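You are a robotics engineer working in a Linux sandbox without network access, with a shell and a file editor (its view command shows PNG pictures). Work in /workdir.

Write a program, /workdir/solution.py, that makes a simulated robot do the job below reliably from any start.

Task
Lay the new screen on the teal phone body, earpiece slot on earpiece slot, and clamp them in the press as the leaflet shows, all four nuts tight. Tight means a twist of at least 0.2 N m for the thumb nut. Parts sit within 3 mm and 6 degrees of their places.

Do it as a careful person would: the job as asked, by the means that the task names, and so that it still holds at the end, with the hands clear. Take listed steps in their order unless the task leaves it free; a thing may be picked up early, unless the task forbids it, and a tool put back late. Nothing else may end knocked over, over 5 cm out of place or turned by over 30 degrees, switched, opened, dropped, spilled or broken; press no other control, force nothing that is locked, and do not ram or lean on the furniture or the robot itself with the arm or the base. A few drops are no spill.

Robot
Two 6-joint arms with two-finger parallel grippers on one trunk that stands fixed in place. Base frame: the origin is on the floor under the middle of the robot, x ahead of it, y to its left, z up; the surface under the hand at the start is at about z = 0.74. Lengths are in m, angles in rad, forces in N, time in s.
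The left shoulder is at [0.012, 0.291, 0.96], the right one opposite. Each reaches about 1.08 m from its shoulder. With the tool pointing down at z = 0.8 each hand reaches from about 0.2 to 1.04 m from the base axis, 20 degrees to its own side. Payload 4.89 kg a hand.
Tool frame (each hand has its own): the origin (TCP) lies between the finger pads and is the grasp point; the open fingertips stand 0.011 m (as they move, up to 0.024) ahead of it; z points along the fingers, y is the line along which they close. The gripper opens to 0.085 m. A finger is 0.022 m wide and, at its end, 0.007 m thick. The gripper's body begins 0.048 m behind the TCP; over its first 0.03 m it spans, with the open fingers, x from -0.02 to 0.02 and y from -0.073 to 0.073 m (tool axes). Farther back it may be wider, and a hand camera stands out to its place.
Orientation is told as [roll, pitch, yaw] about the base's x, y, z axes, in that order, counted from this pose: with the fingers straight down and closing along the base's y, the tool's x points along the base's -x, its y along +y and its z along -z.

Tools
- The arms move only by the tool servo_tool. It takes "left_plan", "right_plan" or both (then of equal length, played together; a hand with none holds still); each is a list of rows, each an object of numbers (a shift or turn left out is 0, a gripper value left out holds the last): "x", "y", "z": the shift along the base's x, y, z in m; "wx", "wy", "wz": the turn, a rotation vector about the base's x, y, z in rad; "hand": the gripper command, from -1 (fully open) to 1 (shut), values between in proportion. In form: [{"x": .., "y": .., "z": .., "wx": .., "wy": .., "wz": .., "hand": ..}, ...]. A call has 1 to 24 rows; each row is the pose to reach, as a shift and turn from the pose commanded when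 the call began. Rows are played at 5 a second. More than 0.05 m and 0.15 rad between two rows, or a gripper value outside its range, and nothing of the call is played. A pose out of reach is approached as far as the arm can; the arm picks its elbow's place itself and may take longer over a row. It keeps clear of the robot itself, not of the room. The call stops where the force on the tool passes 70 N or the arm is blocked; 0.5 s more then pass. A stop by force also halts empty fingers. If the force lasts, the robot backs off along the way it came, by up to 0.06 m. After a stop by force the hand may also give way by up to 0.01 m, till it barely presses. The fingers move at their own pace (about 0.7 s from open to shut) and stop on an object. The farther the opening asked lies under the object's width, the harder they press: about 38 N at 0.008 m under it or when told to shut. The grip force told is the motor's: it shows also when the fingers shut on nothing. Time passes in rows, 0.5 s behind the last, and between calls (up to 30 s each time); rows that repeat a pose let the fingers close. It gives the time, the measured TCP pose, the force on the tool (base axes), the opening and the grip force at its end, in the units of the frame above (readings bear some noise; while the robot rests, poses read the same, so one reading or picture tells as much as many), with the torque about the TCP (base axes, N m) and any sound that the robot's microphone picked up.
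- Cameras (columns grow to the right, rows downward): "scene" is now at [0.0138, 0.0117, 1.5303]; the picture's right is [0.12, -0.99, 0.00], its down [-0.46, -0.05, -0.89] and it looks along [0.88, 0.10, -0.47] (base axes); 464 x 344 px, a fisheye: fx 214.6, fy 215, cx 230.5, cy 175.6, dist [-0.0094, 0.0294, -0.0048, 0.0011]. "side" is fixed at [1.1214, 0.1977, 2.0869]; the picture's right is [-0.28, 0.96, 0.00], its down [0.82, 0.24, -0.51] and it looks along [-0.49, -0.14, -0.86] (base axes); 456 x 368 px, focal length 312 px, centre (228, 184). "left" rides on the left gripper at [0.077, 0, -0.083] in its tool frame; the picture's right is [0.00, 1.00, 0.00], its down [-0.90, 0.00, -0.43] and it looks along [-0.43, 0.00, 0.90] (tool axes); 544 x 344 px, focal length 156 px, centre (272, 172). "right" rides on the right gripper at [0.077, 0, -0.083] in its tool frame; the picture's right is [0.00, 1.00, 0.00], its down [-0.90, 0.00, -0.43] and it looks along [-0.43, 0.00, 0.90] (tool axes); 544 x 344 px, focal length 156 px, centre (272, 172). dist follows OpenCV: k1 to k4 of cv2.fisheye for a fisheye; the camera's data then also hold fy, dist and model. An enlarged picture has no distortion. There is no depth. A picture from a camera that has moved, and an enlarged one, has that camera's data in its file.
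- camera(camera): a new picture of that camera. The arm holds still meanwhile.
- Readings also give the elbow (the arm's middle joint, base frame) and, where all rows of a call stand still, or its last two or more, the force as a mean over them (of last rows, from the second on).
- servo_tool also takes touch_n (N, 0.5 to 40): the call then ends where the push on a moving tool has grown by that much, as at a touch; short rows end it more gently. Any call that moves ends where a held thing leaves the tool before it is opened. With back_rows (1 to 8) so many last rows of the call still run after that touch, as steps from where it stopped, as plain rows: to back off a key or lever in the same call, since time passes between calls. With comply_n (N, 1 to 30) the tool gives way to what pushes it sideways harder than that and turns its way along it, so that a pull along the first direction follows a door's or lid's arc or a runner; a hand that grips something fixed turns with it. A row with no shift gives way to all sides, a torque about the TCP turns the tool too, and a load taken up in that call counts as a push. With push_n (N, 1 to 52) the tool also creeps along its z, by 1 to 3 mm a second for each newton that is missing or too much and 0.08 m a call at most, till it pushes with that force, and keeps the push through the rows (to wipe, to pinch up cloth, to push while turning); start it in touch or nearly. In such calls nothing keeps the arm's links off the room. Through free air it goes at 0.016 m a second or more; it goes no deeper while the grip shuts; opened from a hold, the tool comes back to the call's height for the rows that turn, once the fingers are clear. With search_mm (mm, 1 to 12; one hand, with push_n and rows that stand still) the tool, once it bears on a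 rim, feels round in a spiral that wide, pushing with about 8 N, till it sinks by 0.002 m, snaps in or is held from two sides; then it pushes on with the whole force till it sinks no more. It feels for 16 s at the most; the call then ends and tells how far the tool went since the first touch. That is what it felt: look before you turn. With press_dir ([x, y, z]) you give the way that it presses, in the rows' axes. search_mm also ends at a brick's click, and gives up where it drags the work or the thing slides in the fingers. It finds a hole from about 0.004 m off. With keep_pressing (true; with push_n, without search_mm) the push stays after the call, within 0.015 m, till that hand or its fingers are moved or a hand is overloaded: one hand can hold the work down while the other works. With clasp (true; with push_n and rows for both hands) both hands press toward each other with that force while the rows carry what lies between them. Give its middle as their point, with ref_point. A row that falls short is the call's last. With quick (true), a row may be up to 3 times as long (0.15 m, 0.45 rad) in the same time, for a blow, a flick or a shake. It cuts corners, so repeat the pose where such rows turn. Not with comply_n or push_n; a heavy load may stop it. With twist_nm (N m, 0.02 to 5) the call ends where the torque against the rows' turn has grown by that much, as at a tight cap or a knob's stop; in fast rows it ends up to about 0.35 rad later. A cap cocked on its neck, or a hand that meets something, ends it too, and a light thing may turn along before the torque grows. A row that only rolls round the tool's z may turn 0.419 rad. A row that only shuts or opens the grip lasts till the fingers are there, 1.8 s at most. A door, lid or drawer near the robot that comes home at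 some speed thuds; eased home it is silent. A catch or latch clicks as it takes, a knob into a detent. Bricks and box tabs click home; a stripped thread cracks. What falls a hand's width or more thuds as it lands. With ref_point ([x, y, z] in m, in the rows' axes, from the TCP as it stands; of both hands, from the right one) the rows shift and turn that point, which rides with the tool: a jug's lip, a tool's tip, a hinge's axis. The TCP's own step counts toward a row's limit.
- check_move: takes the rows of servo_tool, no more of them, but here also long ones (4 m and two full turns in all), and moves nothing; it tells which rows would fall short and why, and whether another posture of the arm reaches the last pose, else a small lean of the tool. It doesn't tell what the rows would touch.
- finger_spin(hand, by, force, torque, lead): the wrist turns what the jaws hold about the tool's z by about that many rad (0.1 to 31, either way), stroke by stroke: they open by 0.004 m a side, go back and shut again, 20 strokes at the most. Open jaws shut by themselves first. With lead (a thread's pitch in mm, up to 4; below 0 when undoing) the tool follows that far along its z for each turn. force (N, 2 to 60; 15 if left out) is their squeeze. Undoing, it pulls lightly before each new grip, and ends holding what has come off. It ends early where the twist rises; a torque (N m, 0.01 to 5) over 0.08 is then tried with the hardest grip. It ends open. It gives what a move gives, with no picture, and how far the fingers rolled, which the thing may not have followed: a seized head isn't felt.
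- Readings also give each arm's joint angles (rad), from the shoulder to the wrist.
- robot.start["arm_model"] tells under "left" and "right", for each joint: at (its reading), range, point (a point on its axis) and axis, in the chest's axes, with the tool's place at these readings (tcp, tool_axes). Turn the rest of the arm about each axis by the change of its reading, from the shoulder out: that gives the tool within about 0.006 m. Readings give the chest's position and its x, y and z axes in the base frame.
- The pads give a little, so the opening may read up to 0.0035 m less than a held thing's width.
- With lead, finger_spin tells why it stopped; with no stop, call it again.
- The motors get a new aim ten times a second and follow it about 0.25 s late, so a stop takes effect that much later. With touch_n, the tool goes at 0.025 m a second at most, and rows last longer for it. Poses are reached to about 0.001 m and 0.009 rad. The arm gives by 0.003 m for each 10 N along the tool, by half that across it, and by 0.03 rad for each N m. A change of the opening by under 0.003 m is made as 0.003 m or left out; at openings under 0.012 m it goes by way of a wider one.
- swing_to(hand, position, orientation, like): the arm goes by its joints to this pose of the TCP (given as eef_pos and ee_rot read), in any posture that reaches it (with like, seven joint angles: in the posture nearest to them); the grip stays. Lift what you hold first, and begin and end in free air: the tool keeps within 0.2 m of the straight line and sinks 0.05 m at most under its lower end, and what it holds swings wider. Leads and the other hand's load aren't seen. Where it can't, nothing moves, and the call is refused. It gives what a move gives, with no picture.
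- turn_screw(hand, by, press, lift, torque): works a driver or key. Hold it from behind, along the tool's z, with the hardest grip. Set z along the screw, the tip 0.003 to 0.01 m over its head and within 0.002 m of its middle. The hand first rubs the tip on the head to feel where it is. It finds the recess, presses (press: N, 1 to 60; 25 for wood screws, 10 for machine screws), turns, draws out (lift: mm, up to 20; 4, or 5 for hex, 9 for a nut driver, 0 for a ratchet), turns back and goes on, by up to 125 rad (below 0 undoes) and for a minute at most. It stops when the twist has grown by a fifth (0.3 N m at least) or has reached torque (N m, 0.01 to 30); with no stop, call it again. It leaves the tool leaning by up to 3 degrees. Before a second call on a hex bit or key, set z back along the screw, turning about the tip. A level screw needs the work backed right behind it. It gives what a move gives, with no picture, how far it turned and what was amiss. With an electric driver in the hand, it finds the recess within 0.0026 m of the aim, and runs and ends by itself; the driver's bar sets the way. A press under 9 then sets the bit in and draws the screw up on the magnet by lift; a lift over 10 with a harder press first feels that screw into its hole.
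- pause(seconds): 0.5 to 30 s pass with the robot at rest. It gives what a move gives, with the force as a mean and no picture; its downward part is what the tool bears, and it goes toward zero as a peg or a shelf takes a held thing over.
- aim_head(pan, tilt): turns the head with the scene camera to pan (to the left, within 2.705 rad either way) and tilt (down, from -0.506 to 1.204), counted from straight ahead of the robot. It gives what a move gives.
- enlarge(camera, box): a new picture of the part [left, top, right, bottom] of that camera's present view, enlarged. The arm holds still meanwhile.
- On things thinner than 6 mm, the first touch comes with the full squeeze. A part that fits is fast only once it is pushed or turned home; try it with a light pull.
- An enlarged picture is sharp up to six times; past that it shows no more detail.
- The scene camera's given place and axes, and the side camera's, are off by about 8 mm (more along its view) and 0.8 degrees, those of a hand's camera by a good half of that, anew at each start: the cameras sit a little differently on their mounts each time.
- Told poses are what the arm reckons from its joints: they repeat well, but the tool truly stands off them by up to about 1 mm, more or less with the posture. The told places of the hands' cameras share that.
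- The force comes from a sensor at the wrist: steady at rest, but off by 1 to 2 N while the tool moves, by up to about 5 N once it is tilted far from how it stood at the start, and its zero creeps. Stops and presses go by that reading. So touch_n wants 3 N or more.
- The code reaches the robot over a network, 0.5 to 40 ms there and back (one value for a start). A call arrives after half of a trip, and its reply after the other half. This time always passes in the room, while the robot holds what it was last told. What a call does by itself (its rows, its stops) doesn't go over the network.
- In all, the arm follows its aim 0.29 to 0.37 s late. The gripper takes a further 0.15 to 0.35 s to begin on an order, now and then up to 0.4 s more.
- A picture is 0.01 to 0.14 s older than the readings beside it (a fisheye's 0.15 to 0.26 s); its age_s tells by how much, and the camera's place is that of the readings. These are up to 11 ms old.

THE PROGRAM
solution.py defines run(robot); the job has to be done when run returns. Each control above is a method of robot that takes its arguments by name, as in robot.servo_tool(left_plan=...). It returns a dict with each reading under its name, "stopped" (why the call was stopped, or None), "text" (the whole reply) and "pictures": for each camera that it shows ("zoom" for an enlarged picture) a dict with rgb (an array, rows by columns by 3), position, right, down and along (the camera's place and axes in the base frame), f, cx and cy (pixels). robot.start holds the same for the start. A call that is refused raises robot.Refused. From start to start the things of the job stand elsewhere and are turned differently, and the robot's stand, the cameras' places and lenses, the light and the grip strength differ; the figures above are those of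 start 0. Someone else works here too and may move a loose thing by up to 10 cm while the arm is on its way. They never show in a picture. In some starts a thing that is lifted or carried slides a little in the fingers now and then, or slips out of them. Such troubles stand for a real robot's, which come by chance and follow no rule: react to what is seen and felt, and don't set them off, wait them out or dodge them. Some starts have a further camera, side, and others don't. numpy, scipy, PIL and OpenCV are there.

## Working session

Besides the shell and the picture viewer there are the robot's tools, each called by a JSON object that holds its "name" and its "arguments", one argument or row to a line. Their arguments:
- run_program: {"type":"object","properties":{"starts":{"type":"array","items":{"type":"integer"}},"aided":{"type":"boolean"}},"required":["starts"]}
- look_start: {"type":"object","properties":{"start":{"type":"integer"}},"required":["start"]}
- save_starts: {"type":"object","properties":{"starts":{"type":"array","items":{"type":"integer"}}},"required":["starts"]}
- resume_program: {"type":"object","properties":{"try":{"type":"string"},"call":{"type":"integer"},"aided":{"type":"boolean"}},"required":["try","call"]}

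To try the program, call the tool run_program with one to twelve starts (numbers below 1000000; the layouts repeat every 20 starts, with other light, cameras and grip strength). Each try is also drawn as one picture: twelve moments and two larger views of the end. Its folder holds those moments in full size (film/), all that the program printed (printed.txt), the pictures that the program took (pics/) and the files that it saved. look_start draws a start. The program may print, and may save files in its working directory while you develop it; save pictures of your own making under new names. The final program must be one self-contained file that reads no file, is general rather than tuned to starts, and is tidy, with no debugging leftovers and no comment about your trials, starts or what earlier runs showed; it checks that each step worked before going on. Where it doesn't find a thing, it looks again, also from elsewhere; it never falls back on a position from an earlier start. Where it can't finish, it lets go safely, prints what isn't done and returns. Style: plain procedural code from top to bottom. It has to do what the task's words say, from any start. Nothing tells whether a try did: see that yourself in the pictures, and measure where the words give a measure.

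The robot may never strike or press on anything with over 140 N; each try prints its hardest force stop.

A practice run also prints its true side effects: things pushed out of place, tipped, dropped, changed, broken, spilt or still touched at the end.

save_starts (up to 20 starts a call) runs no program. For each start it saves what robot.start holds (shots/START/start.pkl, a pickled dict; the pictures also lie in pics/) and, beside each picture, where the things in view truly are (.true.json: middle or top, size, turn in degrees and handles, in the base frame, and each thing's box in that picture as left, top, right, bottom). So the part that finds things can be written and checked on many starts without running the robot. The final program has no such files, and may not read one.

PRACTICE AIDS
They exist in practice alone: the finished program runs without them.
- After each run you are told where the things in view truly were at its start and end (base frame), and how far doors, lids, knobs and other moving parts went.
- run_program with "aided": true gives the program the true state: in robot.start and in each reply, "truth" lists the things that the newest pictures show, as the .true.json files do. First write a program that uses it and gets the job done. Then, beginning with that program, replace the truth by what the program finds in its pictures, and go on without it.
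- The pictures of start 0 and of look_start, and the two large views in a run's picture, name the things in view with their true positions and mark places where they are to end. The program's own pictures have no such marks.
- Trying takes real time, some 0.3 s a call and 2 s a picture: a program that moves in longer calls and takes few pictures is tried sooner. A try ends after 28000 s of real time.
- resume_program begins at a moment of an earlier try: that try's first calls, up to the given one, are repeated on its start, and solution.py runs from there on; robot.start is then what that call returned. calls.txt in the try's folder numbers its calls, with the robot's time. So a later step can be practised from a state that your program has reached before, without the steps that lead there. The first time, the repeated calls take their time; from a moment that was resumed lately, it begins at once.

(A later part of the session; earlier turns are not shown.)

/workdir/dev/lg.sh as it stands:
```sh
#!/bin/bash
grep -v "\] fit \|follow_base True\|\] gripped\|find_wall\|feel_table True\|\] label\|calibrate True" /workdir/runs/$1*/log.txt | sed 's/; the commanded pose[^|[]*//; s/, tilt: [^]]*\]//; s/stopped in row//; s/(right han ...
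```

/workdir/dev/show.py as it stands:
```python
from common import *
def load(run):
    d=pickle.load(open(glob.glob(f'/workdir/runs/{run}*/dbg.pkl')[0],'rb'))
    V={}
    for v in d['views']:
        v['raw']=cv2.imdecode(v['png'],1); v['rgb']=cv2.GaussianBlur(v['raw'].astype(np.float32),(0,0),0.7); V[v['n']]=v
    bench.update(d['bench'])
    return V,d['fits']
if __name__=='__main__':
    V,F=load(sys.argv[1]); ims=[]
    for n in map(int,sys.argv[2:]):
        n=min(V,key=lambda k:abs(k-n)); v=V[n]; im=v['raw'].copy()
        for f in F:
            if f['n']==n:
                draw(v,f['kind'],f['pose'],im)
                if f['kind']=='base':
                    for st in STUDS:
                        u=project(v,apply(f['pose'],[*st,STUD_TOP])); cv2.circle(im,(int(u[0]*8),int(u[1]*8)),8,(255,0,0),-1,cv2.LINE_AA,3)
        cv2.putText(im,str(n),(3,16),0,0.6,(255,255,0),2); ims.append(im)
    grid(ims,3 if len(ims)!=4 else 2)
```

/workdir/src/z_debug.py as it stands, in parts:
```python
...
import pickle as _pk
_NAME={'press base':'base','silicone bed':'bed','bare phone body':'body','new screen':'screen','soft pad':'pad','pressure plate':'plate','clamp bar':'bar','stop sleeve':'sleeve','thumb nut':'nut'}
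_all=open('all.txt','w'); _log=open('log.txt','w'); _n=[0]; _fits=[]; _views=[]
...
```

View /workdir/m1.png

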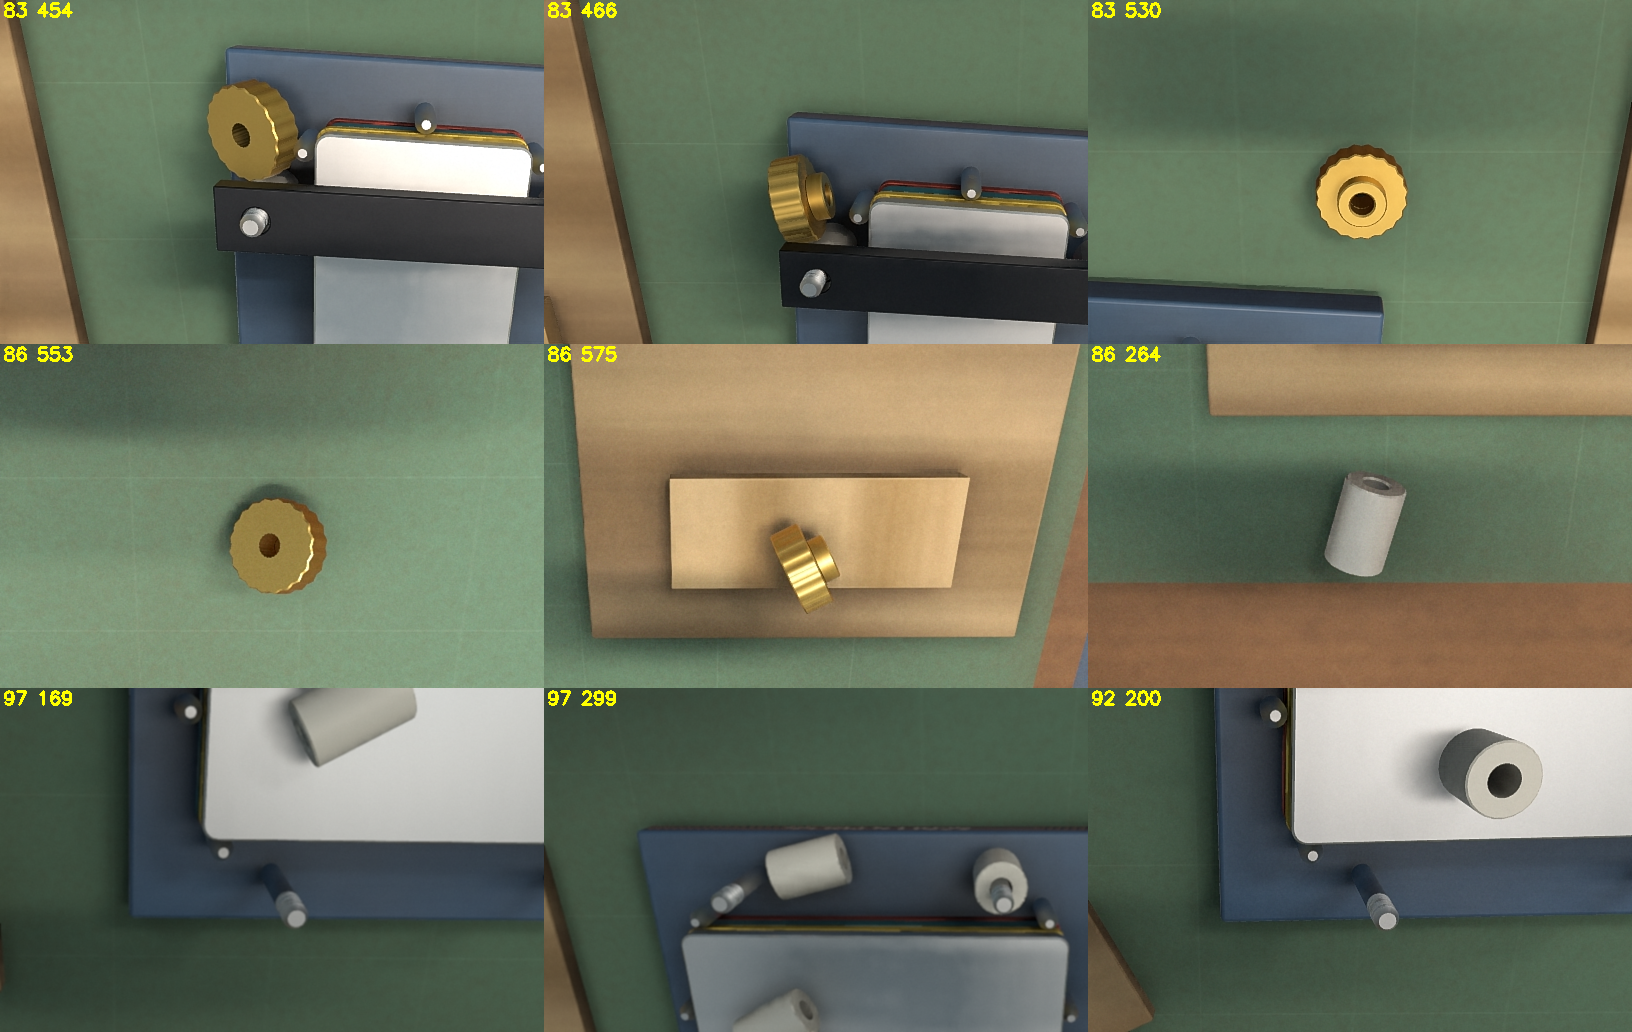

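```bash
cd /workdir; dev/lg.sh 024_start82 220 | awk '/^\[288/{p=1} /^\[317/{p=0} p' | cut -c1-220; sed -n '/^29[0-9] /p;/^30[0-9] /p;/^39[5-9] /p' runs/024_start82/all.txt | cut -c1-230; grep -c "arm was blocked" runs/*/log.txt | grep -v ":0"; grep -h "arm was blocked" runs/02*/log.txt | sed 's/;.*one//' | cut -c1-150 | head -20; cd dev; python3 show.py 024_start82 291 293 298 302 311 354
```

```text
[288 t406] TRUTH [([0.706, -0.223, 0.765], -83.0, 0), ([0.619, -0.226, 0.765], -144.0, 0), ([0.617, -0.145, 0.765], -150.0, 0), ([0.688, -0.132, 0.789], 136.0, 2)] | w 0.008 g 0.1
[294 t410] locate sleeve True 1.0 [0. 0. 0.] [ 687.6 -131.4  777.6] vs truth [-0.4  0.6  0.1] tilt 2 | w 0.0853 g 0.0
[294 t410] plan sleeve [  0.   0. -15.] [ 0.7049 -0.1441  0.7539] | w 0.0853 g 0.0
[299 t420] lifted sleeve | w 0.0153 g 20.4
[301 t422] slide sleeve 0.9836 0.0896 [ 0.1708  0.0798 -0.4505] 0.5258 | w 0.0153 g 20.3
[305 t425] put sleeve 0.0266 | w 0.0153 g 19.9
[306 t445] search -0.0124 None | w 0.0148 g 19.6
[313 t451] locate sleeve True 0.9077 [ 0.  0. 16.] [ 704.8 -143.8  753.6] vs truth [-0.2  0.2  0.1] tilt 0 | w 0.0848 g 0.1
[313 t451] PLACED sleeve | w 0.0848 g 0.1
290 servo_tool {'right_plan': 3} [0.7246, -0.1841, 0.8796] [0.004, -0.003, 0.004] [0.4, 1.0, -0.5] 0.0853 0.0 None
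292 servo_tool {'right_plan': 2} [0.7247, -0.1044, 0.8796] [-0.009, -0.002, 0.004] [-0.1, 0.1, -0.2] 0.0853 0.0 None
295 servo_tool {'right_plan': 3} [0.688, -0.1317, 0.8542] [0.004, 0.005, -0.267] [0.2, 1.1, -0.5] 0.0237 0.1 None
296 servo_tool {'right_plan': 14, 'touch_n': 4.0} [0.6875, -0.1313, 0.8135] [0.004, -0.004, -0.267] [0.3, 0.0, 0.5] 0.0237 0.2 None
297 servo_tool {'right_plan': 1} [0.6877, -0.1313, 0.8138] [-0.002, -0.005, -0.26] [0.8, -0.5, 1.2] 0.0153 19.5 None
299 servo_tool {'right_plan': 3} [0.6876, -0.1314, 0.8641] [-0.002, -0.005, -0.26] [0.4, 0.6, -0.1] 0.0153 20.4 None
300 servo_tool {'right_plan': 5} [0.7051, -0.1439, 0.8505] [-0.002, -0.002, 0.279] [0.2, -0.2, -0.1] 0.0153 20.3 None
303 servo_tool {'right_plan': 1} [0.7052, -0.1429, 0.8337] [0.003, -0.011, 0.286] [-0.4, 0.8, -0.4] 0.0153 20.2 None
304 servo_tool {'right_plan': 1} [0.7054, -0.143, 0.834] [-0.005, -0.005, 0.288] [-0.3, 0.5, 0.3] 0.0153 20.3 None
305 servo_tool {'right_plan': 12, 'touch_n': 4.0} [0.7056, -0.1435, 0.829] [-0.005, -0.009, 0.286] [0.0, 0.4, -0.5] 0.0153 19.9 stopped in row 4 (right hand): the force on the tool changed by as much as was asked; the commanded po
306 servo_tool {'right_plan': 3, 'push_n': 6, 'search_mm': 3} [0.706, -0.1444, 0.79] [0.028, 0.012, 0.211] [-8.8, 13.1, 4.1] 0.0148 19.6 None
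307 servo_tool {'right_plan': 1} [0.7061, -0.1451, 0.79] [0.026, 0.011, 0.209] [1.5, -2.2, -1.3] 0.0244 0.1 None
308 servo_tool {'right_plan': 3} [0.709, -0.1491, 0.8377] [0.016, 0.005, 0.21] [-0.5, 0.2, -0.2] 0.0239 0.1 None
309 servo_tool {'right_plan': 2} [0.7249, -0.1841, 0.8797] [0.002, 0.002, 0.002] [-0.4, 0.6, -0.4] 0.0848 0.0 None
396 servo_tool {'right_plan': 2} [0.663, -0.2242, 0.8343] [-0.01, 0.159, 0.0] [0.6, 0.6, -1.4] 0.0181 20.4 None
397 servo_tool {'right_plan': 14} [0.4986, -0.4035, 0.837] [-0.003, 0.239, -1.508] [-0.5, 0.2, -0.4] 0.0181 20.6 stopped in row 14 (right hand): the arm was blocked; the commanded pose is now the measured one
398 servo_tool {'right_plan': 1} [0.4987, -0.4034, 0.837] [-0.004, 0.241, -1.508] [-0.4, 0.1, -0.2] 0.026 0.0 None
399 servo_tool {'right_plan': 1} [0.4989, -0.4037, 0.8402] [-0.004, 0.241, -1.508] [0.1, -0.6, -0.3] 0.026 0.1 None
runs/024_start82/log.txt:1
[397 t603] STOP servo_tool stopped in row 14 (right hand): the arm was blocked [0.4986, -0.4035, 0.837] | w 0.0181 g 20.6
```

View /workdir/m1.png

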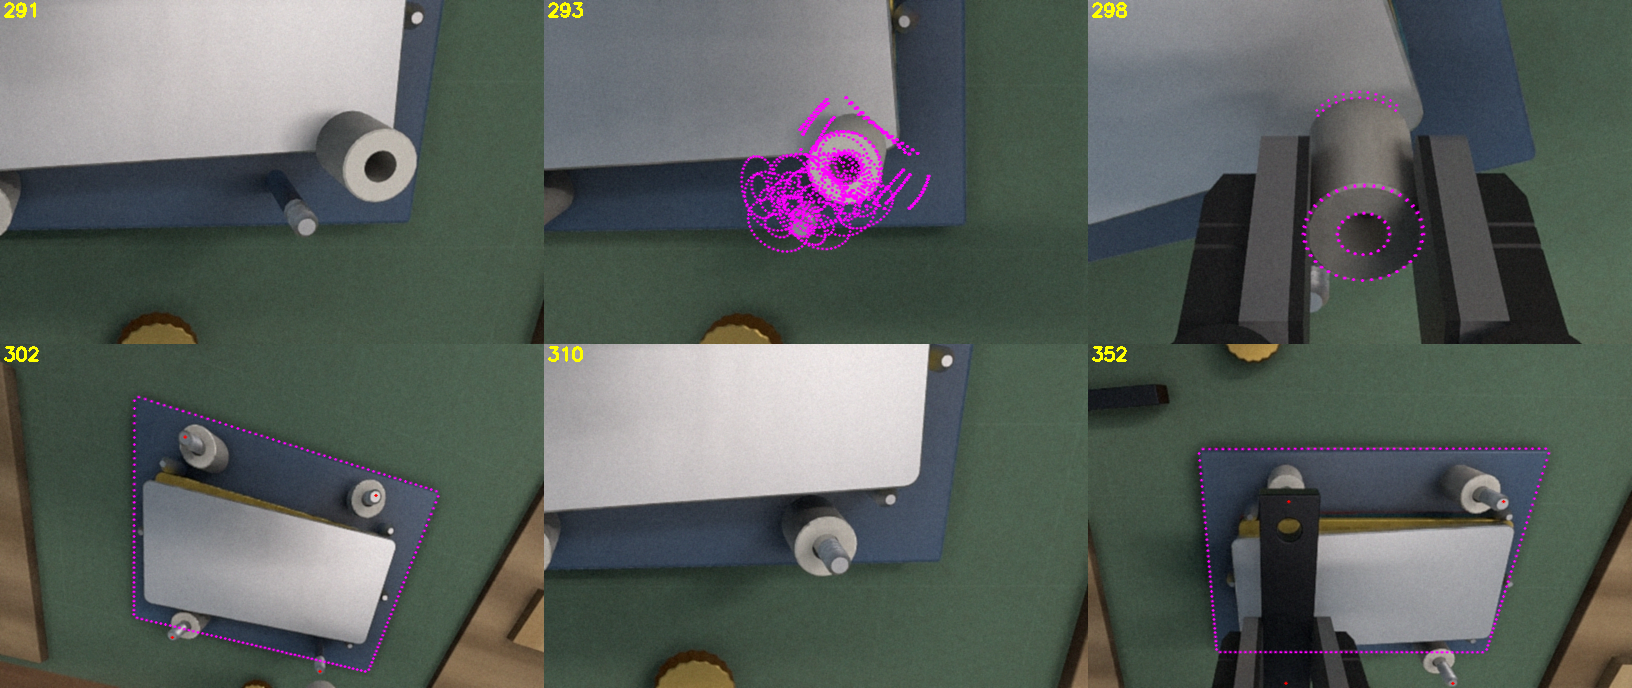

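```bash
cd /workdir/dev; python3 - <<'E'
from show import *
for run in ('024_start82','024_start89','024_start92'):
    V,F=load(run); last=None
    for n in sorted(V):
        if n<150 or n>330: continue
        T=[t for t in V[n]['truth'] or [] if t['name']=='pressure plate']
        if T:
            c=(tuple(np.round(T[0]['centre'],3)),T[0]['yaw'],T[0]['tilt'])
            if last is None or np.abs(np.subtract(c[0],last[0])).max()>0.0015 or c[2]!=last[2]: print(run,n,np.array(c[0]),c[1:]); last=c
E
cd ..; grep -h "\] put sleeve" runs/02[0-4]*/log.txt runs/019*/log.txt | awk '{printf "%s ", $5}'; echo; grep -h "\] put bar" runs/02[0-3]*/log.txt runs/024_start8[369]/log.txt runs/019*/log.txt | awk '{printf "%s ", $5}'; echo;  grep -h "\] put nut" runs/02[0-4]*/log.txt runs/019*/log.txt | awk '{printf "%s ", $5}'; sed -n '/^26[6-9] /p;/^27[0-2] /p' runs/024_start82/all.txt | cut -c1-200
```

```text
024_start82 151 [ 0.661 -0.184  0.774] (91.0, 1)
024_start82 273 [ 0.664 -0.184  0.776] (93.0, 3)
024_start82 288 [ 0.664 -0.184  0.776] (93.0, 2)
024_start82 310 [ 0.664 -0.186  0.776] (94.0, 2)
024_start89 150 [ 0.745 -0.169  0.818] (-88.0, 0)
024_start89 153 [ 0.746 -0.169  0.774] (-88.0, 0)
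024_start92 153 [ 0.826 -0.414  0.759] (-64.0, 0)
024_start92 172 [ 0.735 -0.227  0.814] (91.0, 0)
024_start92 178 [ 0.735 -0.228  0.773] (91.0, 0)
0.026 -0.0004 0.0002 0.0143 -0.0003 -0.0001 0.0004 0.0001 -0.0001 -0.0003 0.0142 0.0012 -0.0 -0.0002 0.0144 -0.0005 0.026 -0.0001 -0.0001 0.0148 -0.0005 0.0002 0.0135 0.0266 0.0002 -0.0001 0.0001 -0.0001 0.0003 0.0003 -0.0 0.0004 0.0134 0.014 0.0001 -0.0 0.0003 -0.0002 0.0005 0.0001 0.0004 0.0001 0.0032 -0.0005 0.0005 -0.0004 0.0004 0.0003 -0.0004 0.0003 -0.0002 -0.0 -0.0002 -0.0002 0.0007 -0.0006 -0.0002 
0.0106 0.0099 -0.0002 0.0073 0.0039 0.0034 0.004 0.0003 -0.0001 -0.0001 0.0003 0.0001 0.001 -0.0004 0.0009 0.0042 0.0041 -0.0001 0.0002 0.0003 0.0182 0.0158 0.0012 0.0161 0.0148 0.0146 0.0067 0.0059 0.0054 0.019 -0.0001 0.0148 0.0001 0.0057 
-0.0005 -0.0007 -0.0002 -0.0012 -0.0005 -0.0 -0.0005 -0.0007 0.0 -0.0005 -0.0 -0.0004 -0.0008 -0.0001 0.0001 -0.0002 -0.0001 -0.0004 -0.0001 -0.0005 -0.0011 -0.001 -0.0 0.0006 -0.0019 -0.0021 -0.0023 -0.0028 -0.0025 -0.0013 -0.0025 -0.0026 -0.002 -0.0028 266 servo_tool {'right_plan': 1} [0.6169, -0.2259, 0.8332] [0.0, 0.005, -1.557] [0.5, 1.0, -0.3] 0.016 21.0 None
267 servo_tool {'right_plan': 1} [0.618, -0.225, 0.8334] [0.002, 0.005, -1.548] [1.0, -0.4, 0.4] 0.016 20.8 None
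268 servo_tool {'right_plan': 12, 'touch_n': 4.0} [0.6169, -0.2256, 0.8159] [0.0, 0.005, -1.557] [0.4, 0.6, 0.0] 0.016 20.5 stopped in row 7 (right hand): the force on the tool changed by as much as w
269 servo_tool {'right_plan': 3, 'push_n': 6, 'search_mm': 3} [0.6176, -0.2248, 0.7948] [0.01, -0.01, -1.57] [0.8, -0.1, 0.6] 0.016 20.3 stopped in row 3 (right hand): it sank and bears again, or is h
270 servo_tool {'right_plan': 1} [0.6171, -0.2249, 0.7946] [0.007, -0.01, -1.569] [-2.4, 0.2, -0.3] 0.0239 0.0 None
271 servo_tool {'right_plan': 3} [0.6176, -0.2248, 0.8395] [0.011, -0.011, -1.569] [-0.6, 0.8, -0.2] 0.0239 0.1 None
272 servo_tool {'right_plan': 13} [0.6372, -0.2649, 0.8803] [-0.005, -0.002, -0.002] [0.2, 0.0, 0.1] 0.0844 0.1 None
```

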